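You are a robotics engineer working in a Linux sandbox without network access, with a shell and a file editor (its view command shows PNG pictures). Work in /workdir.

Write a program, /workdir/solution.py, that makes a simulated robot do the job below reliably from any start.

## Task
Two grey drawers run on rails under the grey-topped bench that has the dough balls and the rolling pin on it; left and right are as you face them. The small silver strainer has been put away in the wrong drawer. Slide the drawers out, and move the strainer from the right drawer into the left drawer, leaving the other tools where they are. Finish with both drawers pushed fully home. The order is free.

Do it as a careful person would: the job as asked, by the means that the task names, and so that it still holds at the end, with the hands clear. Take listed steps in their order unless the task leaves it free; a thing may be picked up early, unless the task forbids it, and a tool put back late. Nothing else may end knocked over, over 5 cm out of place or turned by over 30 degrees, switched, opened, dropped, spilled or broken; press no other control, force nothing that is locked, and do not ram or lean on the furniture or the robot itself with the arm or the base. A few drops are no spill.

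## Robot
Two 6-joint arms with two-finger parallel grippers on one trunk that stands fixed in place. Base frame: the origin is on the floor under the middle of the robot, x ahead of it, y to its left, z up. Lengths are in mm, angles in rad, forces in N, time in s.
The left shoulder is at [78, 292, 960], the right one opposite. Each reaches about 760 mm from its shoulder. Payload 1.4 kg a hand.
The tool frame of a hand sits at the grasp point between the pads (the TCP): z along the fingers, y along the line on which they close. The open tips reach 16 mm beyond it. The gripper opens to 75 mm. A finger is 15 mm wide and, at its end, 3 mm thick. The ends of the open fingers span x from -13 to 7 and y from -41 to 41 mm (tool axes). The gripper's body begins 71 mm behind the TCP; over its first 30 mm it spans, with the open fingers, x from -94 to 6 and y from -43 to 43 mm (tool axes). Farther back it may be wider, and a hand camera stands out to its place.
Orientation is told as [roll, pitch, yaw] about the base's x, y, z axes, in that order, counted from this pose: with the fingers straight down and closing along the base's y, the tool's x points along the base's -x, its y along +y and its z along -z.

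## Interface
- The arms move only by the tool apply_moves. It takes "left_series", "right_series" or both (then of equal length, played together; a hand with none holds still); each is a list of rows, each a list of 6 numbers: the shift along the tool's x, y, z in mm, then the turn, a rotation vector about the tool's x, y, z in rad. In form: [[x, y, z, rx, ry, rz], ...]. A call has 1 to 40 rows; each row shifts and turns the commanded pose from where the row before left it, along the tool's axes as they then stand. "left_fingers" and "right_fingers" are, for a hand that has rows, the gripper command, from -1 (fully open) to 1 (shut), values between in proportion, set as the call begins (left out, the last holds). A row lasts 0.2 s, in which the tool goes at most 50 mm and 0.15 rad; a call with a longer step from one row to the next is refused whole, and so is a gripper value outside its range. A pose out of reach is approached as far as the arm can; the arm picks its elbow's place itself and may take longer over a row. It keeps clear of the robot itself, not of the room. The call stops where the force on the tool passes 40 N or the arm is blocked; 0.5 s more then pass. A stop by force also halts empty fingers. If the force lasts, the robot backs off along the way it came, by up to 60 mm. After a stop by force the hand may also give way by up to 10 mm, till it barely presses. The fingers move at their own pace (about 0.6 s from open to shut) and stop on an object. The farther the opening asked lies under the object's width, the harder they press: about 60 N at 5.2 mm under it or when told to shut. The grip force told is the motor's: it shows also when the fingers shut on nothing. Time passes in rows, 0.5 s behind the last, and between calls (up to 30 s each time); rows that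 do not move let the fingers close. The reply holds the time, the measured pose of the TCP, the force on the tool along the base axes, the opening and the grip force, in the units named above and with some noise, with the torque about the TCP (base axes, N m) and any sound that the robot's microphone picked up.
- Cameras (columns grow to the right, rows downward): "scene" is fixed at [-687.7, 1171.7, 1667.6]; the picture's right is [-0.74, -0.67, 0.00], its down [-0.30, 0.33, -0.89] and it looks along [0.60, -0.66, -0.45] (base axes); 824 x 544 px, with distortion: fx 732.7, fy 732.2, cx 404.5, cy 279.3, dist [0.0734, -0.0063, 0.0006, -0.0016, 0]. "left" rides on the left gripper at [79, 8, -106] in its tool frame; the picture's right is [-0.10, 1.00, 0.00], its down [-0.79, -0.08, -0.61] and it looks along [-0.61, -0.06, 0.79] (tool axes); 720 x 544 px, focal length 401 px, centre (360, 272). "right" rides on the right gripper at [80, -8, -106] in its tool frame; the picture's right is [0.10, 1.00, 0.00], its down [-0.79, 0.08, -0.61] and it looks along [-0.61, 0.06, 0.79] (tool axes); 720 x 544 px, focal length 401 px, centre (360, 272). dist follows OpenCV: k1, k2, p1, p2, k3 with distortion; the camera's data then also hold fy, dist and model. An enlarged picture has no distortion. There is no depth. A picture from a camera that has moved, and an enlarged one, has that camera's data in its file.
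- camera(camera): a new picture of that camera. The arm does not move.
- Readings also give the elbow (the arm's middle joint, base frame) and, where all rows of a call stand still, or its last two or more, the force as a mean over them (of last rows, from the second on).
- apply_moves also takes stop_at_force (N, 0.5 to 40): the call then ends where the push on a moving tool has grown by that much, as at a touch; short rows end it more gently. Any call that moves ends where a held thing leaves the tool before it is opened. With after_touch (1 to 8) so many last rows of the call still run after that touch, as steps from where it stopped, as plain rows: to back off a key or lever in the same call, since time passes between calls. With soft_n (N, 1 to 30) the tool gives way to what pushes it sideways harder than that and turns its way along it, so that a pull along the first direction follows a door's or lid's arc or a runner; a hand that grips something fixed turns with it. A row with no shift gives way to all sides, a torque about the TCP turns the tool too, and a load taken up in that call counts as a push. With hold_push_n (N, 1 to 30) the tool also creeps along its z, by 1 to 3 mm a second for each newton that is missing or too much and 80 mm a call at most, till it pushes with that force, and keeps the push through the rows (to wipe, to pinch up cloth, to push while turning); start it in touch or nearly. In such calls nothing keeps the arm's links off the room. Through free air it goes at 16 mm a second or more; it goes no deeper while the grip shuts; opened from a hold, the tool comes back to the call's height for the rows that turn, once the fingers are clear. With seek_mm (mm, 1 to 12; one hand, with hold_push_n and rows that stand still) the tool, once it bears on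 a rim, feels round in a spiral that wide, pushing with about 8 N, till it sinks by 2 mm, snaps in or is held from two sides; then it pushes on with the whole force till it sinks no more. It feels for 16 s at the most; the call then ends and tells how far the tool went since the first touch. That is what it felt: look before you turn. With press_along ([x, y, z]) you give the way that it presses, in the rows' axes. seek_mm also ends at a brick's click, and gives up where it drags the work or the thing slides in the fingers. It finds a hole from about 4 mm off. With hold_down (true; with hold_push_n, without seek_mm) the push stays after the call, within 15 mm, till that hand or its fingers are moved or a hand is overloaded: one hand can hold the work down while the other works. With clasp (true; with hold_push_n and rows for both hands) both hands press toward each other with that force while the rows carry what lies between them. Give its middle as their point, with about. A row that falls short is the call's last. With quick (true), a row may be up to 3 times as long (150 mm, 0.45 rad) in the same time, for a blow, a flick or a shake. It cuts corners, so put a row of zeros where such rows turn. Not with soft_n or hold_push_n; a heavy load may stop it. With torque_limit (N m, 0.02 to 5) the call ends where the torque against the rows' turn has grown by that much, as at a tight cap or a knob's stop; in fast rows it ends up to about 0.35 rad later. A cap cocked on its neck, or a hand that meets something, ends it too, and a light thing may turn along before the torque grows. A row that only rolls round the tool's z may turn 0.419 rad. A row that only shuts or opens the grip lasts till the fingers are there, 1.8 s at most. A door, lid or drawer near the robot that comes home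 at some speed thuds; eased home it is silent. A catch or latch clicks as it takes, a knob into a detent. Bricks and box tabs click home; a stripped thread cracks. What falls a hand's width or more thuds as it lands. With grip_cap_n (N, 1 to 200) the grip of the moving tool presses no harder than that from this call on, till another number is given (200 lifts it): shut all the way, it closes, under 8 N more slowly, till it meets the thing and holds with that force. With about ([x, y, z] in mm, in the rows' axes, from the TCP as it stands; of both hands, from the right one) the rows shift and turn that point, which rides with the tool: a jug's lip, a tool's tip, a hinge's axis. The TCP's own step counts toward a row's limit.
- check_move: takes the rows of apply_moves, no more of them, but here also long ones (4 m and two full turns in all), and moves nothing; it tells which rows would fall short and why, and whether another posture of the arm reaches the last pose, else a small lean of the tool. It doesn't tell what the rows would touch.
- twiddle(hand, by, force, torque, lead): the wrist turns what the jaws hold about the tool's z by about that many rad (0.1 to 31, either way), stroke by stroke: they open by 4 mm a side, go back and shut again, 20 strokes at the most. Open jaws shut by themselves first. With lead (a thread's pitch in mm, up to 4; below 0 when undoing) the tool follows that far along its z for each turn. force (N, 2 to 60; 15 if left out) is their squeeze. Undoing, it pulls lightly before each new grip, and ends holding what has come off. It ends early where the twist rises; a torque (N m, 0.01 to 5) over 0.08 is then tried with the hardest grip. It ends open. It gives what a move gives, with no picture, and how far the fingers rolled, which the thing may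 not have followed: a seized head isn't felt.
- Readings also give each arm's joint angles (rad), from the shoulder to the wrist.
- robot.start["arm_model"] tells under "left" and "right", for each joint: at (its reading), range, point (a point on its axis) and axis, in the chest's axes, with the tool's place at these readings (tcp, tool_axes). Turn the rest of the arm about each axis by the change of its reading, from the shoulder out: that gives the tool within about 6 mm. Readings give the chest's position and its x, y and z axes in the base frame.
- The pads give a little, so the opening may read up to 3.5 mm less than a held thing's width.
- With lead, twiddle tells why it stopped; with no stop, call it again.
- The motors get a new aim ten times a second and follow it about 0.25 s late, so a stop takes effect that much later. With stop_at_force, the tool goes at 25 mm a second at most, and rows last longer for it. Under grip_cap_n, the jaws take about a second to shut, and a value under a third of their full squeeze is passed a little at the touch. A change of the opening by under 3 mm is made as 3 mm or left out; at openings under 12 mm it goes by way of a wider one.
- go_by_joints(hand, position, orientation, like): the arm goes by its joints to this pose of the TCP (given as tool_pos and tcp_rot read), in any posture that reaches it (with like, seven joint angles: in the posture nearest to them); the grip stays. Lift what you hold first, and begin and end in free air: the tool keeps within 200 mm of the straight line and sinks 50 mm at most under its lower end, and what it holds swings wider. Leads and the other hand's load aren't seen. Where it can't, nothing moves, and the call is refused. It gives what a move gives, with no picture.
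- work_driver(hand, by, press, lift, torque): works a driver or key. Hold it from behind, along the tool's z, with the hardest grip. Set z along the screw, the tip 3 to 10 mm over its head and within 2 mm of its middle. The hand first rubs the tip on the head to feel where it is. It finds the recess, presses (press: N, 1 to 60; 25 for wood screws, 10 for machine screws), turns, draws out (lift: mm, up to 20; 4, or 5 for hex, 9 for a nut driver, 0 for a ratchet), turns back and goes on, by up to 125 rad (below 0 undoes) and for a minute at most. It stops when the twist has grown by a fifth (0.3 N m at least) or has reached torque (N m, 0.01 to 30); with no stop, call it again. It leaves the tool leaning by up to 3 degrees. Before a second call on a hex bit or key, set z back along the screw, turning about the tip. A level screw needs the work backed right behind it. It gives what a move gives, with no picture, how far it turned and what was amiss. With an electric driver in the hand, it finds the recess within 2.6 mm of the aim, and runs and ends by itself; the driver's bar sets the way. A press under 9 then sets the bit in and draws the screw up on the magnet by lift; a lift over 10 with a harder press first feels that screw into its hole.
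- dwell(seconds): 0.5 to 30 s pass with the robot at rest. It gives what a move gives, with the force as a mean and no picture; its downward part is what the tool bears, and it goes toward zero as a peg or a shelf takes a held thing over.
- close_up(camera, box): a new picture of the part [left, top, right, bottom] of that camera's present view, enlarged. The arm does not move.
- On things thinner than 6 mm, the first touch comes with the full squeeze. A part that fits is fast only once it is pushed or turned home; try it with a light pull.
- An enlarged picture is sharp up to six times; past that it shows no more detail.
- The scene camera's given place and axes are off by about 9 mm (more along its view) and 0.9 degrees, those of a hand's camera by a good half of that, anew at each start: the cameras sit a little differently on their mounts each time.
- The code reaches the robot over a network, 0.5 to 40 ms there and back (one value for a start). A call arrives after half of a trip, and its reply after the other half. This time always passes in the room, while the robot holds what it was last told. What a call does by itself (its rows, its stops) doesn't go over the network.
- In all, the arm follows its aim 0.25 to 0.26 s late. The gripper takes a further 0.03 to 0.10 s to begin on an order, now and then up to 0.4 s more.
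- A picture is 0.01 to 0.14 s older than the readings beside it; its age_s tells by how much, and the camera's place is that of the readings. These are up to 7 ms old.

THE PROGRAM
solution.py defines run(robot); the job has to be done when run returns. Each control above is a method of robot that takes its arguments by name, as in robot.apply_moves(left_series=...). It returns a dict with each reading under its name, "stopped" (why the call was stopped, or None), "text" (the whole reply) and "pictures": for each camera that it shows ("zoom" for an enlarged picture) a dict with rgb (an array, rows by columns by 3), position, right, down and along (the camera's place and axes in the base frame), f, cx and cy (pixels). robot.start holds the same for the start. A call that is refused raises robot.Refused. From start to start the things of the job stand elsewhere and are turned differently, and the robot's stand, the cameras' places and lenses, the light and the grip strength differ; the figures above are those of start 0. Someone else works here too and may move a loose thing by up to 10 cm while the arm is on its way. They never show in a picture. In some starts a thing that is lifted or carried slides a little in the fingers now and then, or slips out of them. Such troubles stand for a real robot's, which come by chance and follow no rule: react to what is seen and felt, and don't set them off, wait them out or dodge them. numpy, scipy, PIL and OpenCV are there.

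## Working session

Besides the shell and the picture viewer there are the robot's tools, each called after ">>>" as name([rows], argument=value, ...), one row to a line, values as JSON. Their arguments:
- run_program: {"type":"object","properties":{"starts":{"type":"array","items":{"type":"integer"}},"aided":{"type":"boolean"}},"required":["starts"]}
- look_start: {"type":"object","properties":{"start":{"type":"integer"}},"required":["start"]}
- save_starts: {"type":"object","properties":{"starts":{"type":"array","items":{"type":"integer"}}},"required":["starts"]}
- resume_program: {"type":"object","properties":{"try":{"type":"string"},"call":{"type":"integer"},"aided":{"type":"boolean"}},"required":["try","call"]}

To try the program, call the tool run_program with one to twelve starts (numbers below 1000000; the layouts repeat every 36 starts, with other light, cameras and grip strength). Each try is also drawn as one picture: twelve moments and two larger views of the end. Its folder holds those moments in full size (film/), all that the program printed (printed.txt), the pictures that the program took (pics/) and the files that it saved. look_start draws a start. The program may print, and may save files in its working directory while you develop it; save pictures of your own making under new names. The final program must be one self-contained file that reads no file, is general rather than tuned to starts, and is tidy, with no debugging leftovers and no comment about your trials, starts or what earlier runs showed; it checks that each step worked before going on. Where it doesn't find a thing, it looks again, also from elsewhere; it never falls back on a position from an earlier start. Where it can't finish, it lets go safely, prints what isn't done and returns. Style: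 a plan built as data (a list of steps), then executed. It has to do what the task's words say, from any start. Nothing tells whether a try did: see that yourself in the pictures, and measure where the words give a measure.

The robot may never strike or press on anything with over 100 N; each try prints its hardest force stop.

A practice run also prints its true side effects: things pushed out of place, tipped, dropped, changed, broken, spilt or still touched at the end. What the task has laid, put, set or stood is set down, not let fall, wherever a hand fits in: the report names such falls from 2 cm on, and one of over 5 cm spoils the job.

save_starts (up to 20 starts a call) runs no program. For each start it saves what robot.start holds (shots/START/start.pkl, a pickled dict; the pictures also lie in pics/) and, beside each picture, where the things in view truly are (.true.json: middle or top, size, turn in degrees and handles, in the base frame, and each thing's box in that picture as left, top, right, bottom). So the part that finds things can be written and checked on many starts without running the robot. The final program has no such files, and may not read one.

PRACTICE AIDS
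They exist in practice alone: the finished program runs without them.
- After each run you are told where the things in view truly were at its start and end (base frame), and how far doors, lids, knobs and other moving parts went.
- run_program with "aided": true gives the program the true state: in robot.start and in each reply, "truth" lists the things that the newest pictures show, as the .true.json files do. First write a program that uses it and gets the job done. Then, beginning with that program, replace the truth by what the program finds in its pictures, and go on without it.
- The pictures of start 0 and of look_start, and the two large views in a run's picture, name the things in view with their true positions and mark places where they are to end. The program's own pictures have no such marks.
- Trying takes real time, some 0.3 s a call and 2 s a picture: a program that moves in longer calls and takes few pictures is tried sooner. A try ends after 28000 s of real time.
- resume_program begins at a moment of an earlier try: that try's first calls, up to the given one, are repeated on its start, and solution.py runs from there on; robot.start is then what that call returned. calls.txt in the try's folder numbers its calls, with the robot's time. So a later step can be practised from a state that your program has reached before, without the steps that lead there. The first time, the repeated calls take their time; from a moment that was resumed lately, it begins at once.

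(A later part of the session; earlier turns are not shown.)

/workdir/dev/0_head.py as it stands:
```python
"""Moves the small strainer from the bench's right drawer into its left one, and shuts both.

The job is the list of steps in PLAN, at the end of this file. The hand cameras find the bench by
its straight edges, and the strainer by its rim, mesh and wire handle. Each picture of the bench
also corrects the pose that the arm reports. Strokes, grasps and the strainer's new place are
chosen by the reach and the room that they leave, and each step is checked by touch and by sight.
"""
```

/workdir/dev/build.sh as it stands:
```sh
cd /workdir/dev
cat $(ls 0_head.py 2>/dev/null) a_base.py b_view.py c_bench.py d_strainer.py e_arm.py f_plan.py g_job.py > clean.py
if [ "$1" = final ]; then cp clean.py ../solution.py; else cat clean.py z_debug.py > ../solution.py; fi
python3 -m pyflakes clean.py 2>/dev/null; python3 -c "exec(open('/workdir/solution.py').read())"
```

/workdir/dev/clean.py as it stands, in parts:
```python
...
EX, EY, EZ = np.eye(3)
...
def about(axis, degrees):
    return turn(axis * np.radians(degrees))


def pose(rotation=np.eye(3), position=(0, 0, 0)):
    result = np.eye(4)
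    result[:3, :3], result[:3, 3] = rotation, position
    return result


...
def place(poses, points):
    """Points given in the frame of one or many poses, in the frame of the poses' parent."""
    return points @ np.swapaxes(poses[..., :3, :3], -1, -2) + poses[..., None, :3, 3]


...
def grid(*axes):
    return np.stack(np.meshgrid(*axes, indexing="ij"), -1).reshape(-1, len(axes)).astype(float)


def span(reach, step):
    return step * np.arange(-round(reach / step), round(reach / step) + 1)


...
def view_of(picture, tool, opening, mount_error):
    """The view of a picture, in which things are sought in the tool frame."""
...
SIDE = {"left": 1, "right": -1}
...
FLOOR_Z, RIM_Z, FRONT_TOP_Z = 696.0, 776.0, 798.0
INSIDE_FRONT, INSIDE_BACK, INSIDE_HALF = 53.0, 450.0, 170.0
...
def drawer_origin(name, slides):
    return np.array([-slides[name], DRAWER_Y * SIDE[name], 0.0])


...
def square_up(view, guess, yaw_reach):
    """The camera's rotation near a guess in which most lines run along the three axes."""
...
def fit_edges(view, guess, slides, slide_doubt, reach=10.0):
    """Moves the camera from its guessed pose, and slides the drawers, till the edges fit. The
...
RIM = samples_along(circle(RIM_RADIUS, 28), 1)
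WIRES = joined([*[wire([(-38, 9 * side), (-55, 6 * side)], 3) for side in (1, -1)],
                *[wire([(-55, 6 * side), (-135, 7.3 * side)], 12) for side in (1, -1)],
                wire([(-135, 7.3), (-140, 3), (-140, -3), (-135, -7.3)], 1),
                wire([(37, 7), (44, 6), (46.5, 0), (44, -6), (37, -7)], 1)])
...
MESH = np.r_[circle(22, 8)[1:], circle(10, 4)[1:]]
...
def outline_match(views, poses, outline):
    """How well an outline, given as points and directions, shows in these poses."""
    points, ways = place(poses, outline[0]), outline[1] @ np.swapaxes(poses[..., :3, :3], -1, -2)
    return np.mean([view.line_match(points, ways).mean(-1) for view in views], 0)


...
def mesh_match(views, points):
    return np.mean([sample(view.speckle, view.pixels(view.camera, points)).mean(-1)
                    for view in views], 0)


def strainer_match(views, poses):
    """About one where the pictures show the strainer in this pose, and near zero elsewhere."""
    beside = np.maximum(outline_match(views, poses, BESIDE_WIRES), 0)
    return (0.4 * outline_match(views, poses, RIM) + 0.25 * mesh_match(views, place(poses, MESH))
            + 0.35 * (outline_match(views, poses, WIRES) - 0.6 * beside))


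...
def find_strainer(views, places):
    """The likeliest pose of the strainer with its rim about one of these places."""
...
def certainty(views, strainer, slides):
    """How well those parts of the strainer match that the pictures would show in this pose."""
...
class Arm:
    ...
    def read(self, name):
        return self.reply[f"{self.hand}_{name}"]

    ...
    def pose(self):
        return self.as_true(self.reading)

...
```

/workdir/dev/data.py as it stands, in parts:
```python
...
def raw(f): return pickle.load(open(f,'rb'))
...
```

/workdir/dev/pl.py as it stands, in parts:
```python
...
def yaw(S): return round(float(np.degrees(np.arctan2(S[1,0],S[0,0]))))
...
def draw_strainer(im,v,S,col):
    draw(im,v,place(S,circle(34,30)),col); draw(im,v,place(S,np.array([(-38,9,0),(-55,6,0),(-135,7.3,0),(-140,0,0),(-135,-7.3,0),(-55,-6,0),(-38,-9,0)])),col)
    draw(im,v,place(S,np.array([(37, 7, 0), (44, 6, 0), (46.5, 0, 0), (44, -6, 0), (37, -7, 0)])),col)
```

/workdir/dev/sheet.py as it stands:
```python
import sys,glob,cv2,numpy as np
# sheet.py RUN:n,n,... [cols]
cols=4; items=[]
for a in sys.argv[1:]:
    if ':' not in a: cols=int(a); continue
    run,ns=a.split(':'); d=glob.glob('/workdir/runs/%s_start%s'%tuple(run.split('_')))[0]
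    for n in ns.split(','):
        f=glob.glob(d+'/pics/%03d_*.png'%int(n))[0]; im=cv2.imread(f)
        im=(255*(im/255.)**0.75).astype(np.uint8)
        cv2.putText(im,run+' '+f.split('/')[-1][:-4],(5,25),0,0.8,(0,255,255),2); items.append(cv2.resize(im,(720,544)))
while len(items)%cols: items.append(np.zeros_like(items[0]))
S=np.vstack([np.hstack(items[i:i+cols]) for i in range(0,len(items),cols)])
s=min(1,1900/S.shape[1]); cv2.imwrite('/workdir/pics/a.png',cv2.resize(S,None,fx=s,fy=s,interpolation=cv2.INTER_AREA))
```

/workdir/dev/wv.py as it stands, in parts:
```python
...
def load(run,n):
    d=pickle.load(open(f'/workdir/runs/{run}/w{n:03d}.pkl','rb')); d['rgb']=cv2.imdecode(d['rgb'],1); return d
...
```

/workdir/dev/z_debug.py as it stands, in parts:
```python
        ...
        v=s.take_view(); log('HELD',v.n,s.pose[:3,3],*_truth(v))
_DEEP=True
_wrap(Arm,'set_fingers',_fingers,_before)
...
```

View /workdir/pics/a.png

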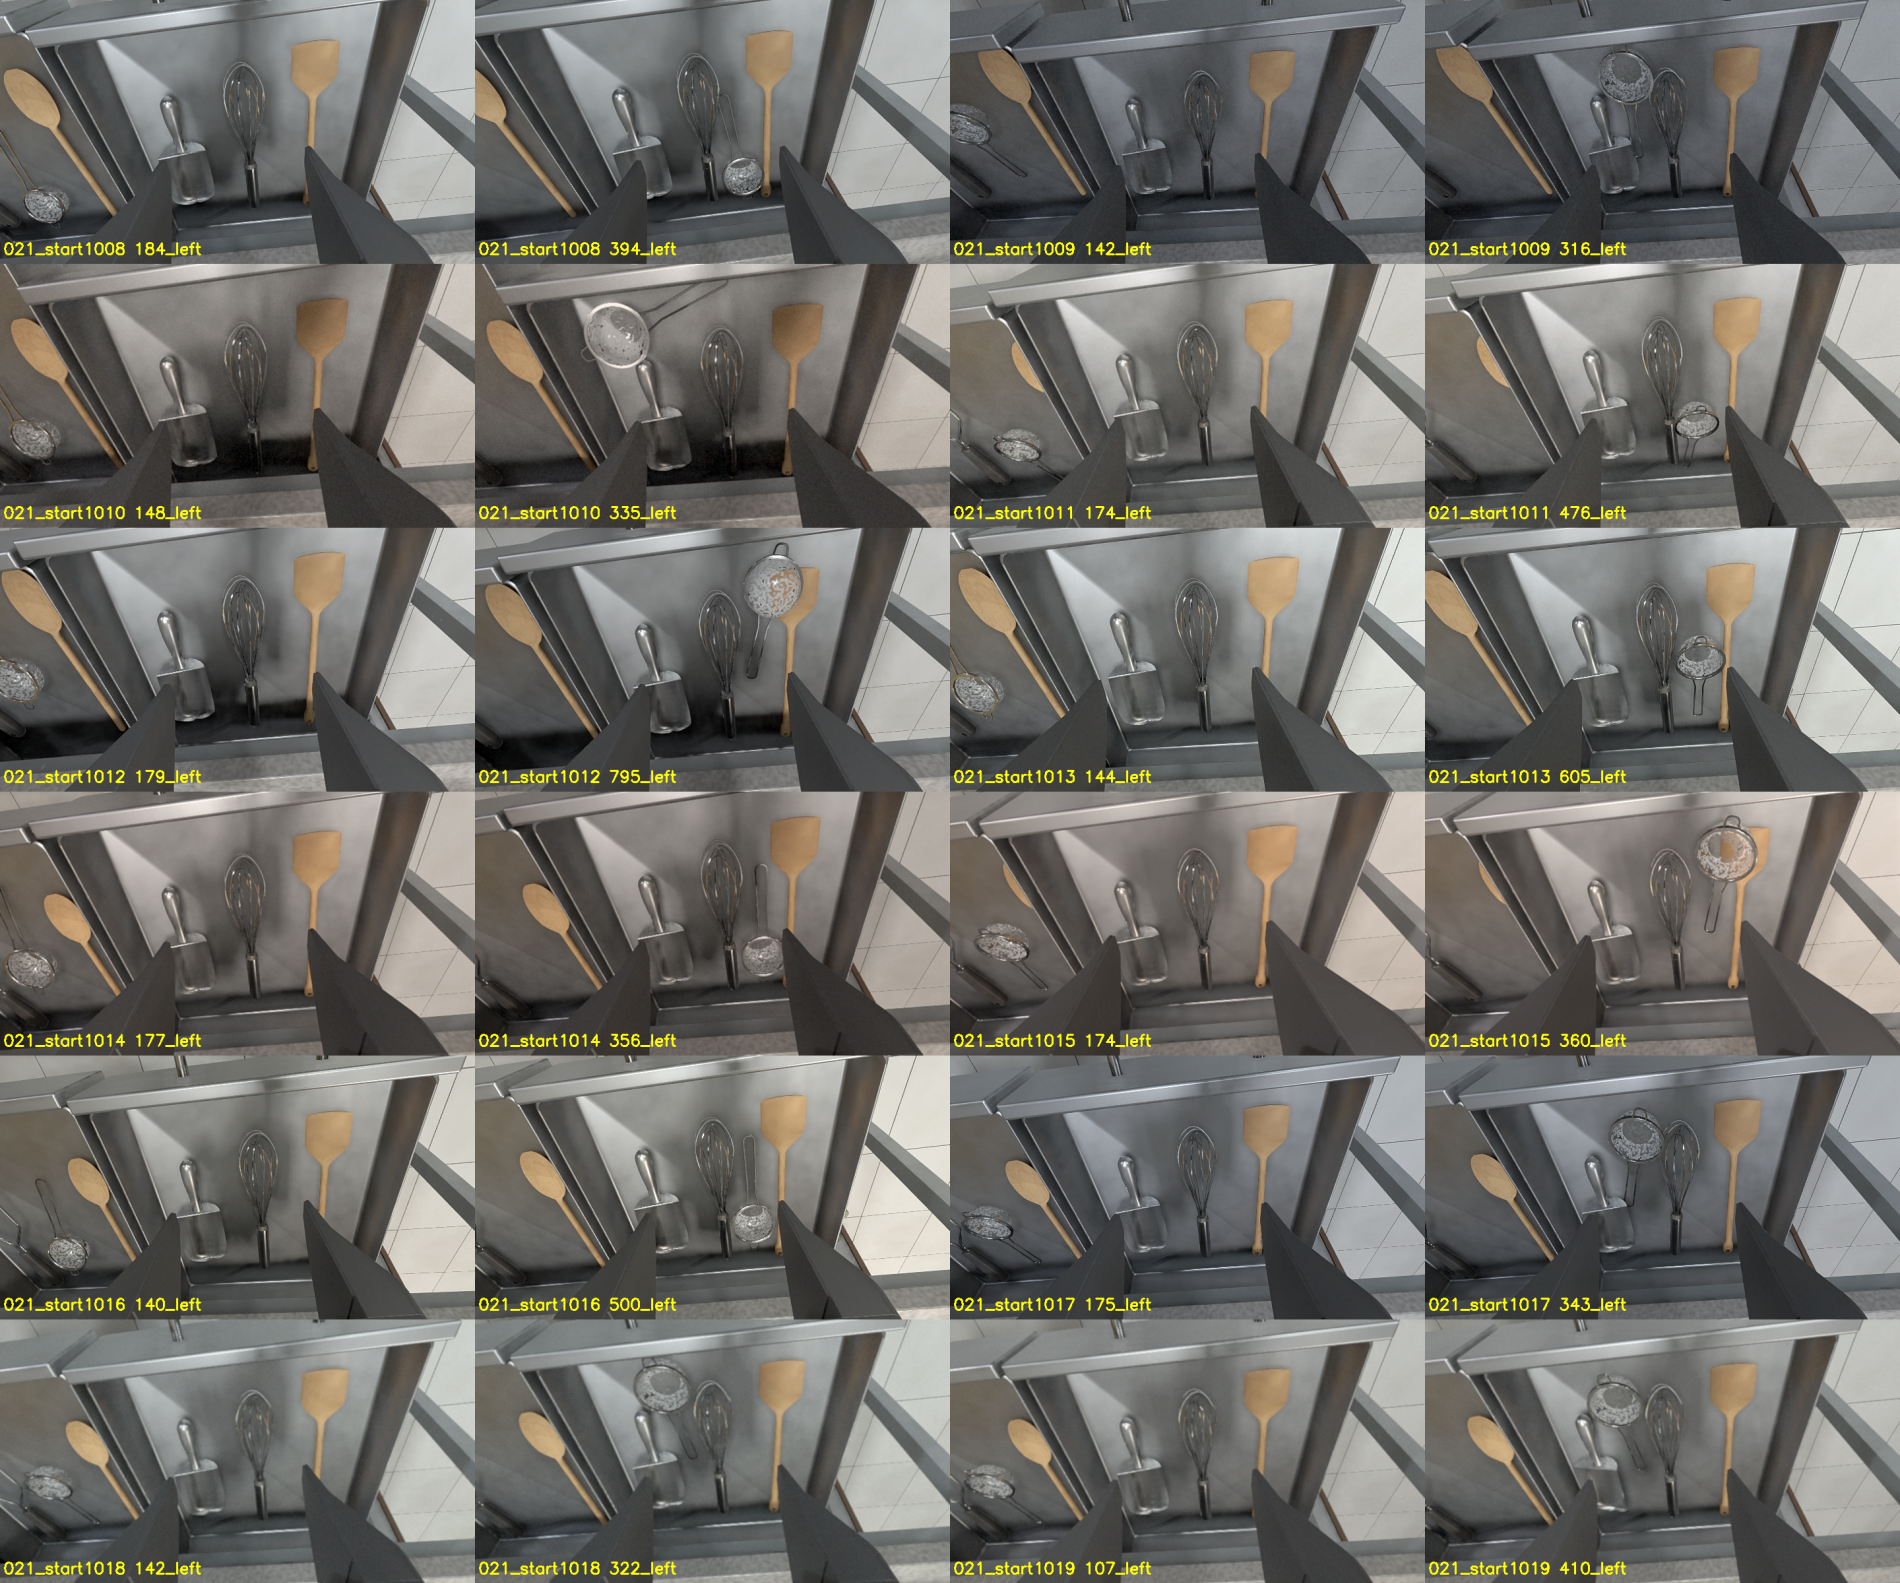

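```bash
cd /workdir/dev; cat ../runs/021_start1012/pics/457_left.json; echo; cat ../runs/021_start1012/pics/000_left.json; echo; ls; cat pl.py | head -40
```

```text
{"position": [256.4, 228.6, 1045.4], "right": [0.0877, 0.9933, 0.0751], "down": [0.7596, -0.1154, 0.64], "along": [0.6444, 0.0009, -0.7647], "f": 401.3, "cx": 360.0, "cy": 272.0, "age_s": 0.037}
{"position": [316.4, 310.1, 991.4], "right": [0.0989, 0.9951, 0.0074], "down": [0.7874, -0.0828, 0.6108], "along": [0.6084, -0.0546, -0.7918], "f": 401.3, "cx": 360.0, "cy": 272.0, "age_s": 0.049}
0_head.py
a_base.py
b_view.py
ba.pkl
bak6
build.sh
c_bench.py
c_bench0.py
c_plan0.py
clean.py
clut.pkl
d_arm0.py
d_strainer.py
data.py
e1.py
e2.py
e3.py
e4.py
e_arm.py
e_arm_old.py
ed.py
explore_lib.py
f_plan.py
fin.py
g_job.py
g_job_old.py
keep_solution.py
kin.py
lastlook.py
mounts.pkl
o1.txt
o2.txt
obs.pkl
pl.py
rs.py
sheet.py
show.py
t1.py
t10.py
t11.py
t12.py
t13.py
t14.py
t15.py
t16.py
t17.py
t18.py
t19.py
t2.py
t20.py
t21.py
t22.py
t23.py
t24.py
t25.py
t26.py
t27.py
t28.py
t29.py
t3.py
t30.py
t31.py
t32.py
t33.py
t34.py
t35.py
t36.py
t4.py
t40.py
t41.py
t42.py
t43.py
t44.py
t45.py
t46.py
t47.py
t48.py
t5.py
t6.py
t7.py
t8.py
t9.py
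vis0.py
wv.py
z_debug.py
exec(open('data.py').read()); exec(open('clean.py').read())
class R: start={}
def load_plan(f):
    d=raw(f); arms=[]
    for a in d['arms']:
        x=Arm(R,a['hand']); x.__dict__.update(a); P=park_reading(x.hand); x.reply={x.hand+'_tcp_rot':[0,0,0],x.hand+'_tool_pos':P[:3,3],x.hand+'_opening':75}; arms.append(x)
    cl=[]
    for c in d['clutter']:
        x=Clutter.__new__(Clutter); x.__dict__.update(c); cl.append(x)
    return arms,d['strainer'],d['floor'],d['slides'],cl
def yaw(S): return round(float(np.degrees(np.arctan2(S[1,0],S[0,0]))))
def hmap(c):
    h=((c.distance==0)*np.arange(25)*4).max(2)
    return cv2.resize(cv2.applyColorMap((h*4).clip(0,255).astype(np.uint8),cv2.COLORMAP_TURBO)[::-1,::-1],(324,392),interpolation=0)
def load_view(run,n):
    d=raw(f'/workdir/runs/{run}/w{n:03d}.pkl'); d['rgb']=cv2.imdecode(d['rgb'],1)
    v=view_of(d,d['tool'],d['opening'],d['mount_error']); v.rgb=d['rgb']; v.rec=d; v.camera=d.get('camera'); v.slides=d.get('slides'); v.truth={t['name']:t for t in d['truth'] or []}; return v
def draw(im,v,pts,col=(255,255,0),cam=None):
    cv2.polylines(im,[v.pixels(v.camera if cam is None else cam,np.array(pts,float)).round().astype(np.int32)],False,col,1)
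from sheet import sheet
def draw_strainer(im,v,S,col):
    draw(im,v,place(S,circle(34,30)),col); draw(im,v,place(S,np.array([(-38,9,0),(-55,6,0),(-135,7.3,0),(-140,0,0),(-135,-7.3,0),(-55,-6,0),(-38,-9,0)])),col)
    draw(im,v,place(S,np.array([(37, 7, 0), (44, 6, 0), (46.5, 0, 0), (44, -6, 0), (37, -7, 0)])),col)
```

```bash
cd /workdir/dev; mv sheet.py psheet.py; ls bak6 __pycache__ 2>/dev/null; ls ../*.py; grep -n "sheet" *.py | grep -v "^psheet" | head -20; cat data.py
```

```text
bak6:
a_base.py
b_view.py
c_bench.py
c_bench0.py
c_plan0.py
clean.py
d_arm0.py
d_strainer.py
e_arm.py
e_arm_old.py
f_plan.py
g_job.py
g_job_old.py
z_debug.py
../solution.py
pl.py:20:from sheet import sheet
show.py:2:from sheet import sheet
show.py:4:sheet([pickle.load(open(f,'rb'))['rgb'] for f in fs],'../pics/a.png',int(sys.argv[1]),int(sys.argv[2])); print([f.split('/')[2] for f in fs])
t11.py:63:    from sheet import sheet
t11.py:70:    sheet(ims,'../pics/a.png',3,660)
t13.py:18:  from sheet import sheet
t13.py:19:  sheet(ims,'../pics/a.png',4,480)
t21.py:9:sheet(ims,'../pics/a.png',2,950)
t23.py:20:sheet(ims,'../pics/a.png',3,560)
t24.py:40:sheet(ims,'../pics/a.png',3,560)
t26.py:11:sheet(ims,'../pics/a.png',3 if len(ims)>4 else 2,640 if len(ims)>4 else 800)
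wv.py:2:from sheet import sheet
wv.py:10:    sheet(ims,'../pics/a.png',min(4,len(ims)) if len(ims)>6 else 3,480 if len(ims)>6 else 600)
import pickle,glob,json,os,time,sys
for _f in ('a_base.py','b_view.py','c_bench.py','d_strainer.py'): exec(open('/workdir/dev/'+_f).read())
np.set_printoptions(suppress=True,precision=1,linewidth=200)
SIDE={'left':1,'right':-1}
def bench(s):
    th={}
    for c in ['scene','left','right']:
        for t in json.load(open(f'/workdir/shots/{s%36}/pics/000_{c}.true.json'))['things']: th[t['name']]=t
    r,l=[np.array(th[n+' shaping bench drawer']['handles'][0]) for n in('right','left')]
    v=unit(l-r); return pose(np.c_[np.cross(v,EZ),v,EZ],(l+r)/2*[1,1,0])
def raw(f): return pickle.load(open(f,'rb'))
def old_views(pattern='*',runs='00[78]_*'):
    cache='/workdir/dev/mounts.pkl'; M=raw(cache) if os.path.exists(cache) else {}
    for d in sorted(glob.glob('/workdir/runs/'+runs)):
        if '007_start12' in d: continue
        s=int(d.split('start')[1])
        for h in SIDE:
            if (d,h) not in M:
                ps=[raw(f'{d}/v_{h}_home{t}.pkl') for t in('','_open') if os.path.exists(f'{d}/v_{h}_home{t}.pkl')]
                M[d,h]=mount_error([view_of(p,p['tool'],p['opening'],np.zeros(3)) for p in ps]); pickle.dump(M,open(cache,'wb'))
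        for f in sorted(glob.glob(f'{d}/v_{pattern}.pkl')):
            p=raw(f); v=view_of(p,p['tool'],p['opening'],M[d,p['hand']]); v.rgb=p['rgb']; v.name=f[14:-4]; v.B=bench(s); v.truth={t['name']:t for t in p['truth'] or []}; v.hand=p['hand']
            v.slides={n:v.truth.get(n+' shaping bench drawer',{}).get('now') for n in SIDE}
            yield v
```

```bash
cd /workdir/dev; cat > sheet.py <<'E'
import cv2,numpy as np
def sheet(ims,out,cols,w):
    ims=[cv2.resize(im,(w,int(w*544/720)),interpolation=cv2.INTER_AREA) for im in ims]
    while len(ims)%cols: ims.append(np.zeros_like(ims[0]))
    cv2.imwrite(out,np.vstack([np.hstack(ims[i:i+cols]) for i in range(0,len(ims),cols)])[...,::-1])
E
mkdir -p bak7; cp 0_head.py a_base.py b_view.py c_bench.py d_strainer.py e_arm.py f_plan.py g_job.py z_debug.py clean.py bak7/; sed -i 's/^_DEEP=True/_DEEP=False/' z_debug.py; sh build.sh
```

```text
(no output)
```

>>> run_program(starts=[1012,1011,1019,1013], aided=true)

```text
start 1012: the program ran to its end; ended at 472 s after 526 calls; force stops 0; side effects: none; picture: runs/022_start1012/film.png
truly, at the start (base frame, mm): right shaping bench drawer middle [690.0, -130.0, 723.0], slid to 0.0 (shut 0.0, open 320.0); left shaping bench drawer middle [690.0, 230.0, 723.0], slid to 0.0 (shut 0.0, open 320.0); rolling pin middle [640.0, 380.0, 908.0], turned -90.0 degrees; flour bowl middle [700.0, -230.0, 915.0], turned -180.0 degrees; pastry brush middle [770.0, 450.0, 886.0], turned -100.0 degrees; dough in a tub middle [750.0, -500.0, 907.0], turned 180.0 degrees; dough tub middle [750.0, -500.0, 944.0], turned -90.0 degrees; dough ball middle [720.0, 50.0, 899.0]; dough tub lid middle [750.0, -500.0, 1003.0], turned -90.0 degrees; whisk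 middle [772.0, 230.0, 723.0], turned 179.0 degrees
truly, at the end (base frame, mm): right shaping bench drawer middle [690.0, -130.0, 723.0], slid to 0.0 (shut 0.0, open 320.0); left shaping bench drawer middle [690.0, 230.0, 723.0], slid to 0.0 (shut 0.0, open 320.0); rolling pin middle [640.0, 380.0, 908.0], turned -90.0 degrees
truly, parts that move: right shaping bench drawer slides from 0 (shut) to 320 (open) mm: 0 at the start, 0 to 258 on the way, 0 at the end; left shaping bench drawer slides from 0 (shut) to 320 (open) mm: 0 at the start, 0 to 271 on the way, 0 at the end
The strainer lies in the left drawer, and both drawers are home.

start 1011: the program ran to its end; ended at 578 s after 605 calls; force stops 0; side effects: none; picture: runs/022_start1011/film.png
truly, at the start (base frame, mm): right shaping bench drawer middle [740.0, -130.0, 723.0], slid to 0.0 (shut 0.0, open 320.0); left shaping bench drawer middle [740.0, 230.0, 723.0], slid to 0.0 (shut 0.0, open 320.0); rolling pin middle [690.0, 380.0, 908.0], turned -90.0 degrees
truly, at the end (base frame, mm): right shaping bench drawer middle [740.0, -130.0, 723.0], slid to 0.0 (shut 0.0, open 320.0); left shaping bench drawer middle [740.0, 230.0, 723.0], slid to 0.0 (shut 0.0, open 320.0); tea strainer middle [894.0, 259.0, 724.0], turned 165.0 degrees; rolling pin middle [690.0, 380.0, 908.0], turned -90.0 degrees
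truly, parts that move: right shaping bench drawer slides from 0 (shut) to 320 (open) mm: 0 at the start, 0 to 306.2 on the way, 0 at the end; left shaping bench drawer slides from 0 (shut) to 320 (open) mm: 0 at the start, 0 to 313.6 on the way, 0 at the end
Trying to move the strainer into the left drawer: the left arm can't reach
The strainer lies in the left drawer, and both drawers are home.

start 1019: the program ran to its end; ended at 424 s after 440 calls; force stops 0; side effects: none; picture: runs/022_start1019/film.png
truly, at the start (base frame, mm): right shaping bench drawer middle [790.0, -180.0, 723.0], slid to 0.0 (shut 0.0, open 320.0); left shaping bench drawer middle [790.0, 180.0, 723.0], slid to 0.0 (shut 0.0, open 320.0); tea strainer middle [908.0, -180.0, 720.0], turned -178.0 degrees; rolling pin middle [740.0, 330.0, 908.0], turned -90.0 degrees; flour bowl middle [800.0, -280.0, 915.0], turned -180.0 degrees
truly, at the end (base frame, mm): right shaping bench drawer middle [790.0, -180.0, 723.0], slid to 0.0 (shut 0.0, open 320.0); left shaping bench drawer middle [790.0, 180.0, 723.0], slid to 0.0 (shut 0.0, open 320.0)
truly, parts that move: right shaping bench drawer slides from 0 (shut) to 320 (open) mm: 0 at the start, 0 to 308.2 on the way, 0 at the end; left shaping bench drawer slides from 0 (shut) to 320 (open) mm: 0 at the start, 0 to 307 on the way, 0 at the end
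The strainer lies in the left drawer, and both drawers are home.

start 1013: the program ran to its end; ended at 458 s after 477 calls; force stops 0; side effects: none; picture: runs/022_start1013/film.png
truly, at the start (base frame, mm): right shaping bench drawer middle [790.0, -80.0, 723.0], slid to 0.0 (shut 0.0, open 320.0); left shaping bench drawer middle [790.0, 280.0, 723.0], slid to 0.0 (shut 0.0, open 320.0); rolling pin middle [740.0, 430.0, 908.0], turned -90.0 degrees; flour bowl middle [800.0, -180.0, 915.0], turned -180.0 degrees
truly, at the end (base frame, mm): right shaping bench drawer middle [790.0, -80.0, 723.0], slid to 0.0 (shut 0.0, open 320.0); left shaping bench drawer middle [790.0, 280.0, 723.0], slid to 0.0 (shut 0.0, open 320.0); tea strainer middle [849.0, 335.0, 720.0], turned 2.0 degrees
truly, parts that move: right shaping bench drawer slides from 0 (shut) to 320 (open) mm: 0 at the start, 0 to 314.7 on the way, 0 at the end; left shaping bench drawer slides from 0 (shut) to 320 (open) mm: 0 at the start, 0 to 311.1 on the way, 0 at the end
The strainer lies in the left drawer, and both drawers are home.
```

```bash
cd /workdir/dev; sh build.sh final; cmp ../solution.py ../runs/021_start1012/solution.py && echo "same as the tested file"; grep -n "MOUNT\|BENCH\|STROKE\|TRANSFER\|TROUBLE\|SHORT" ../runs/022_start1012/log.txt; echo; grep -n "MOUNT\|BENCH\|STROKE\|TRANSFER\|TROUBLE\|SHORT" ../runs/022_start1011/log.txt; grep -n -B14 -A6 "TROUBLE" ../runs/022_start1011/log.txt | cut -c1-200 | head -60
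```

```text
same as the tested file
5:MOUNT [-2.6 -2.2  4.6]
10:MOUNT [ 3.4  0.  -9. ]
15:BENCH [523.4  48.7  -0. ] [ 0.   0.  -0.3]
18:STROKE right 320.0 ('right', array([90., 45.,  0.]), 110.65625) 0.8s
40:STROKE right 320.0 ('right', array([90., 10.,  0.]), 271.99744847117853) 0.6s
57:  SHORT
63:STROKE right 320.0 None 0.2s
64:STROKE left 320.0 ('left', array([-90.,  45.,   0.]), 110.65625) 0.9s
88:STROKE left 320.0 ('left', array([-90.,  10.,   0.]), 272.12449664515765) 0.5s
109:STROKE left 320.0 None 0.1s
142:TRANSFER 3.26 left width 14 [-75.8   0.9   6.7] z [ 2.6 -1.3 -9.6] out [ 0.  0. 70.] to [-50.7 236.  730. ] 0 in [ 0.  0. 70.] 9.8s
243:STROKE left 0.0 ('left', array([-90.,  15.,   0.]), 155.39612257589863) 0.7s
264:STROKE left 0.0 ('left', array([-90.,  30.,   0.]), 88.33827689492557) 0.4s
285:STROKE left 0.0 ('left', array([-90.,  55.,   0.]), 0.0) 0.3s
317:STROKE right 0.0 ('right', array([90., 20.,  0.]), 129.4416978882316) 0.7s
342:STROKE right 0.0 ('right', array([90., 50., 10.]), 0.0) 0.4s

5:MOUNT [ 3.4  1.1 -7.5]
10:MOUNT [2.2 1.5 3.1]
15:BENCH [574.1  49.1   0. ] [ 0.  0. -0.]
18:STROKE right 320.0 ('right', array([90., 45.,  0.]), 110.65625) 0.8s
39:STROKE right 320.0 ('right', array([90., 10.,  0.]), 320.0) 0.6s
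57:  SHORT
63:STROKE right 320.0 None 0.1s
64:STROKE left 320.0 ('left', array([-90.,  45.,   0.]), 80.75) 0.9s
87:STROKE left 320.0 ('left', array([-90.,  10.,   0.]), 320.0) 0.6s
109:STROKE left 320.0 None 0.0s
142:TRANSFER 4.28 left width 4 [ 14.3 -30.5   2.5] z [-7.7 -1.4 -6.3] out [-85.   0.  70.] to [-191.6  260.   730. ] 160 in [ 0.  0. 70.] 9.0s
166:  SHORT
168:  SHORT
169:TROUBLE in follow the left arm can't reach
172:  SHORT
174:  SHORT
175:TROUBLE in follow the left arm can't reach
207:TRANSFER 5.60 left width 4 [23.9 23.7  2.5] z [-6.7  3.9 -6.3] out [-85.   0.  70.] to [-45.6 228.  730. ] 180 in [-85.   0.  70.] 8.7s
325:STROKE left 0.0 ('left', array([-90.,  15.,   0.]), 157.02851748967842) 0.7s
346:STROKE left 0.0 ('left', array([-90.,  50.,   0.]), 0.0) 0.4s
375:STROKE right 0.0 ('right', array([90., 20.,  0.]), 128.5680244469284) 0.8s
400:STROKE right 0.0 ('right', array([90., 55.,  0.]), 0.0) 0.4s
155-  l 225.9 3 [-138.6 -111.8  804.4] lag [1.1 2.6 5. ] [ 0.4 -0.2 -0.2] F [-4.1  6.7  1.4] op 27.3 0.1
156-  follow miss [-0.4  2.7 -2.1]
157-PEEK 25 [ 6.3 -8.7  9.1] [-0.8  9.8 -1. ] 0.71 0.76 [313.6, 306.2] [585.0, -86.0, 720.0] -173.0 3 [694.0, 745.0]
158-  SIGHT True [ -8.    8.3 -11.5]
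159-  l 227.1 2 [-137.1 -110.3  792.3] lag [-1.1 -2.7  5.9] [-0.2 -0.6 -0.1] F [-4.7  5.5  0.4] op 27.3 0.1
160-  l 228.2 3 [-124.3 -107.   790.5] lag [-1.2 -1.3  6.1] [-0.1 -0.6 -0. ] F [-4.2  5.5 -0.4] op 27.3 0.0
161-  l 229.4 3 [-110.9 -108.1  788.8] lag [-0.1 -1.5  6.1] [-0.3 -0.7  0.1] F [-4.3  6.2  0.2] op 27.3 0.1
162-  l 230.3 2 [-100.7 -110.4  787.2] lag [-1.2 -2.7  6.1] [-0.3 -0.7 -0. ] F [-9.1 12.2  0.2] op 27.3 0.1
163-  l 231.5 3 [ -86.9 -110.9  785.1] lag [ 0.5 -2.6  5.5] [-0.3 -0.7 -0. ] F [-10.6  11.5   0.9] op 27.3 0.0
164-  l 232.4 2 [ -76.3 -111.3  785.1] lag [ 0.2 -2.   6.6] [-0.3 -0.7 -0.1] F [-7.3  6.9  1. ] op 27.3 0.2
165-  l 233.4 2 [ -67.  -111.9  782.9] lag [-2.  -0.9  6.3] [-0.7 -0.9  0.2] F [-4.4  4.1  0.5] op 27.3 0.1
166-  SHORT
167-  l 234.2 1 [ -66.9 -111.9  783.1] lag [-1.9 -0.9  6.5] [-0.7 -1.   0.1] F [-3.2  3.2  1. ] op 27.3 0.1
168-  SHORT
169:TROUBLE in follow the left arm can't reach
170-  l 234.9 0 [ -67.4 -112.2  781.5] lag [-0.5 -0.3 -1.6] [0.1 0.1 0.1] F [ 2.6 -2.1 -0.3] op 27.3 0.2
171-  l 236.4 4 [ -68.  -111.5  781.5] lag [-1.1  0.4 -1.6] [0.1 0.2 0. ] F [-2.   2.6  0.2] op 16.1 0.1
172-  SHORT
173-  l 237.2 1 [ -67.9 -111.5  781.6] lag [-1.   0.4 -1.5] [0.1 0.2 0.1] F [-1.9  2.1 -0.4] op 16.1 0.1
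174-  SHORT
175:TROUBLE in follow the left arm can't reach
176-  l 238.4 0 [ -70.  -109.9  773.8] lag [-2.1  1.6 -7.8] [ 0.5  0.6 -0.2] F [ 3.6 -3.5 -0.9] op 16.1 0.0
177-  l 242.2 15 [-250.5  177.3  954.8] lag [ 0.5 -2.7 -3. ] [ 0.2 -0.1  0.3] F [ 2.5 -1.4 -0.5] op 16.1 0.2
178-  l 243.9 4 [-250.9  177.5  954.8] lag [ 0.1 -2.5 -3. ] [-0.   0.1  0.2] F [ 2.4 -2.   0. ] op 74.9 0.1
179-LOOK 26 left good [52, 9, 132] 0.89 0.89 corr [ 10.7 -16.5  16. ] [-0.1  0.8 -1.8] off [ 0.5 -0.1 -0.4] slides [316.  307.3] [313.6, 306.2] [585.0, -86.0, 720.0] -173.0 3 [694.0, 745.0]
180-  l 245.6 0 [-240.2  160.8  970.7] lag [ 0.  -0.2 -0.2] [-0.   0.  -0.1] F [0.8 0.2 0.3] op 74.9 0.1
181-  l 247.9 8 [-222.  249.  930.] lag [-0.7 -0.8  1.7] [ 0.2 -0.2  0.2] F [-4.4  0.4 -0.3] op 74.9 0.1
```

```bash
cd /workdir/dev; cat > rb.py <<'E'
# rebuild views of a clean run from its saved pictures
exec(open('pl.py').read())
def nominal(hand,dbg):
    for f in sorted(glob.glob(f'/workdir/runs/{dbg}/w*.pkl')):
        d=raw(f)
        if d['hand']==hand:
            d['rgb']=cv2.imdecode(d['rgb'],1); return view_of(d,d['tool'],75,np.zeros(3)).mount
def rebuilt(run,n,merr,B,slides,dbg='022_start1012',opening=75):
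    f=glob.glob(f'/workdir/runs/{run}/pics/{n:03d}_*.png')[0]; hand=f.split('_')[-1][:-4]
    p=json.load(open(f[:-4]+'.json')); p['rgb']=cv2.imread(f)[...,::-1].copy()
    cam=pose(Rotation.from_matrix(np.c_[p['right'],p['down'],p['along']]).as_matrix(),p['position'])
    tool=cam@np.linalg.inv(nominal(hand,dbg))
    v=view_of(p,tool,opening,np.array(merr[hand])); v.rgb=p['rgb']; v.n=n
    g=np.linalg.inv(B)@tool
    tt=square_up(v,(g@v.mount)[:3,:3],10)@v.mount[:3,:3].T
    guess=pose(tt,g[:3,3])@v.mount
    near,far=[fit_edges(v,guess,slides,{k:6 for k in SIDE},r) for r in (10,20)]
    fix=far if far.good*far.share>near.good*(near.share+0.04) else near
    v.camera=fix.camera; v.fix=fix; return v
E
cat > t50.py <<'E'
exec(open('rb.py').read())
merr={'left':[-2.6,-2.2,4.6],'right':[3.4,0,-9.]}; B=pose(about(EZ,-0.3),(523.4,48.7,0)); sl={'left':270.,'right':263.}
ims=[]
for ns in ([457,461,465,470],[457,461,465,470,498,502,506],[530,534,538,542],[602,606,610,614]):
    vs=[rebuilt('021_start1012',n,merr,B,sl) for n in ns]
    print(ns,[('%.2f'%v.fix.share,round(v.fix.slides['left'])) for v in vs])
    depths=np.arange(INSIDE_FRONT+20,INSIDE_BACK-30,3); places=grid(depths,span(INSIDE_HALF+10,3),(0,))
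    for h in (34,4,19):
        S=find_strainer(vs,places+drawer_origin('left',sl)+(FLOOR_Z+h)*EZ)
        print('  ',h,S[:3,3],yaw(S),S[2,:3],'match %.2f cert %.2f'%(strainer_match(vs,S),certainty(vs,S,sl)),'rim',np.array([outline_match([v],S,RIM) for v in vs])*10,'wire',np.array([outline_match([v],S,WIRES) for v in vs])*10,'mesh',np.array([mesh_match([v],place(S,MESH)) for v in vs])*10)
        if h==4 and len(ns)==4:
            for v in vs:
                im=v.rgb.copy(); draw_strainer(im,v,S,(255,0,0)); ims.append(im)
sheet(ims,'../pics/a.png',4,480)
E
OMP_NUM_THREADS=1 python3 t50.py; sed -n 142,158p ../runs/022_start1011/log.txt | cut -c1-220
```

```text
[457, 461, 465, 470] [('0.85', 269), ('0.83', 270), ('0.91', 269), ('0.91', 269)]
   34 [-174.3   61.3  729.3] -80 [ 0.2 -0.   1. ] match 0.41 cert 0.50 rim [5.4 2.8 2.1 3.9] wire [ 7.1  6.7 -0.1  7.1] mesh [6.9 6.7 1.  5.8]
   4 [-163.2   59.3  698.3] 45 [-0.  0. -1.] match 0.34 cert 0.45 rim [5.9 5.  3.  5.2] wire [ 0.6 -0.2  0.2  0.1] mesh [6.2 6.7 2.2 7.1]
   19 [-166.4   60.7  711.8] -171 [ 0.1 -0.4 -0.9] match 0.41 cert 0.47 rim [6.6 7.1 3.3 6.2] wire [3.5 3.  5.2 3.5] mesh [6.5 6.6 2.4 6.4]
[457, 461, 465, 470, 498, 502, 506] [('0.85', 269), ('0.83', 270), ('0.91', 269), ('0.91', 269), ('0.89', 263), ('0.92', 270), ('0.91', 270)]
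   34 [ 67.8 222.7 730.3] 142 [0.2 0.  1. ] match 0.28 cert 0.31 rim [4.3 1.6 3.2 2.4 1.3 3.3 3.6] wire [2.4 0.3 2.8 1.1 0.9 2.6 2.1] mesh [4.9 5.1 5.8 3.7 3.4 5.4 5.4]
   4 [ 62.7  79.7 699. ] 0 [ 0. -0. -1.] match 0.28 cert 0.28 rim [3.2 3.1 3.  2.  3.1 4.2 3.9] wire [3.4 0.8 2.5 2.5 2.5 2.9 1.8] mesh [4.3 3.6 3.6 4.5 3.1 3.  4.3]
   19 [-165.2   58.2  705.3] -138 [ 0.  -0.2 -1. ] match 0.31 cert 0.40 rim [6.2 6.3 3.4 5.2 6.3 0.  0. ] wire [ 0.7  3.3  2.9 -0.   3.3  1.9  0.3] mesh [6.4 6.8 2.2 6.4 6.2 0.  0. ]
[530, 534, 538, 542] [('0.86', 270), ('0.84', 270), ('0.92', 270), ('0.86', 269)]
   34 [-173.6   60.4  728.3] -79 [ 0.2 -0.   1. ] match 0.43 cert 0.53 rim [5.1 2.8 2.1 5. ] wire [ 7.   6.6 -0.2  8. ] mesh [6.7 6.8 1.1 6.7]
   4 [ 95.5 218.3 697.6] 24 [-0.  0. -1.] match 0.28 cert 0.30 rim [3.8 1.4 2.8 3.1] wire [1.6 3.4 3.  3. ] mesh [4.7 3.8 5.6 4.6]
   19 [-166.2   59.2  711.2] 178 [ 0.1 -0.4 -0.9] match 0.40 cert 0.46 rim [6.4 6.8 3.4 6.3] wire [2.7 1.2 3.4 0.9] mesh [6.8 7.  2.1 6.3]
[602, 606, 610, 614] [('0.88', 270), ('0.81', 270), ('0.90', 270), ('0.84', 270)]
   34 [-170.8   57.2  729.5] 143 [ 0.2 -0.   1. ] match 0.31 cert 0.41 rim [4.5 3.2 2.1 5.1] wire [ 1.1  1.4  1.2 -0.5] mesh [5.9 6.9 1.7 6.7]
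   4 [-165.6   59.7  697.2] -75 [-0.  0. -1.] match 0.53 cert 0.63 rim [6.6 6.1 2.4 5.5] wire [7.3 8.2 0.6 8.5] mesh [6.2 7.  1.4 6.5]
   19 [-165.5   59.2  710.5] 179 [ 0.1 -0.4 -0.9] match 0.40 cert 0.46 rim [6.7 6.8 3.3 6.3] wire [2.7 1.5 3.2 1. ] mesh [6.8 7.1 2.2 6.2]
TRANSFER 4.28 left width 4 [ 14.3 -30.5   2.5] z [-7.7 -1.4 -6.3] out [-85.   0.  70.] to [-191.6  260.   730. ] 160 in [ 0.  0. 70.] 9.0s
  r 206.0 0 [-209.9 -250.   928.1] lag [0.2 0.1 0.2] [ 0.1 -0.2  0. ] F [-0.8 -0.8  0.7] op 74.9 0.0
  r 210.0 16 [-305.7 -481.1 1031.1] lag [-1.5 -0.4 -0.6] [ 0.2 -0.2  0. ] F [-1.9  2.1 -3.5] op 74.9 0.1
  l 210.7 0 [-301.2  381.8 1032.2] lag [1.  0.9 0.5] [ 0.1 -0.2  0.1] F [4.8 1.8 2.7] op 74.9 0.1
  l 213.4 10 [-190.8  294.9  849.5] lag [2.9 1.7 1.7] [ 0.4 -0.5  0.1] F [0.3 1.8 2.6] op 74.9 0.0
LOOK 23 left good [0, 0, 125] 0.81 0.81 corr [-1.5 -4.9 -2.8] [ 1.3 -0.4 -0.2] off [2.5 2.2 0.1] slides [316.6 307.3] [313.6, 306.2] [585.0, -86.0, 720.0] -173.0 3 [694.0, 745.0]
  l 214.9 0 [-192.3  290.5  847. ] lag [-0.1  0.5  0.2] [0. 0. 0.] F [-0.1  0.  -0.3] op 74.9 0.1
  l 219.2 16 [-138.  -115.5  853.2] lag [ 0.2 -1.   4.7] [-0.4  0.  -0.2] F [-6.  10.7 -0.8] op 74.9 0.0
LOOK 24 left good [0, 0, 165] 0.88 0.88 corr [-0.7 10.5 -4. ] [ 0.2 -0.9  1.8] off [ 3.1 -8.3  4.1] slides [316.6 307.3] [313.6, 306.2] [585.0, -86.0, 720.0] -173.0 3 [694.0, 745.0]
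  l 221.7 4 [-138.3 -104.3  848.7] lag [ 0.6 -0.3  4.2] [-0.4 -0.1 -0.2] F [-2.   3.3 -0.5] op 27.3 0.0
  l 222.7 2 [-137.8 -106.1  841.2] lag [1.1 0.5 7.2] [-0.2 -0.2  0. ] F [-1.1  2.2  0.9] op 27.3 0.0
  l 223.8 3 [-138.2 -110.3  827.2] lag [ 1.  -0.7  5.6] [-0.2 -0.3 -0. ] F [ 3.6 -5.3  0.1] op 27.3 0.1
  l 224.8 2 [-137.4 -111.5  819.2] lag [1.8 0.1 7.9] [-0.3 -0.5 -0.3] F [ 1.2 -0.5  1.6] op 27.3 0.2
  l 225.9 3 [-138.6 -111.8  804.4] lag [1.1 2.6 5. ] [ 0.4 -0.2 -0.2] F [-4.1  6.7  1.4] op 27.3 0.1
  follow miss [-0.4  2.7 -2.1]
PEEK 25 [ 6.3 -8.7  9.1] [-0.8  9.8 -1. ] 0.71 0.76 [313.6, 306.2] [585.0, -86.0, 720.0] -173.0 3 [694.0, 745.0]
  SIGHT True [ -8.    8.3 -11.5]
```

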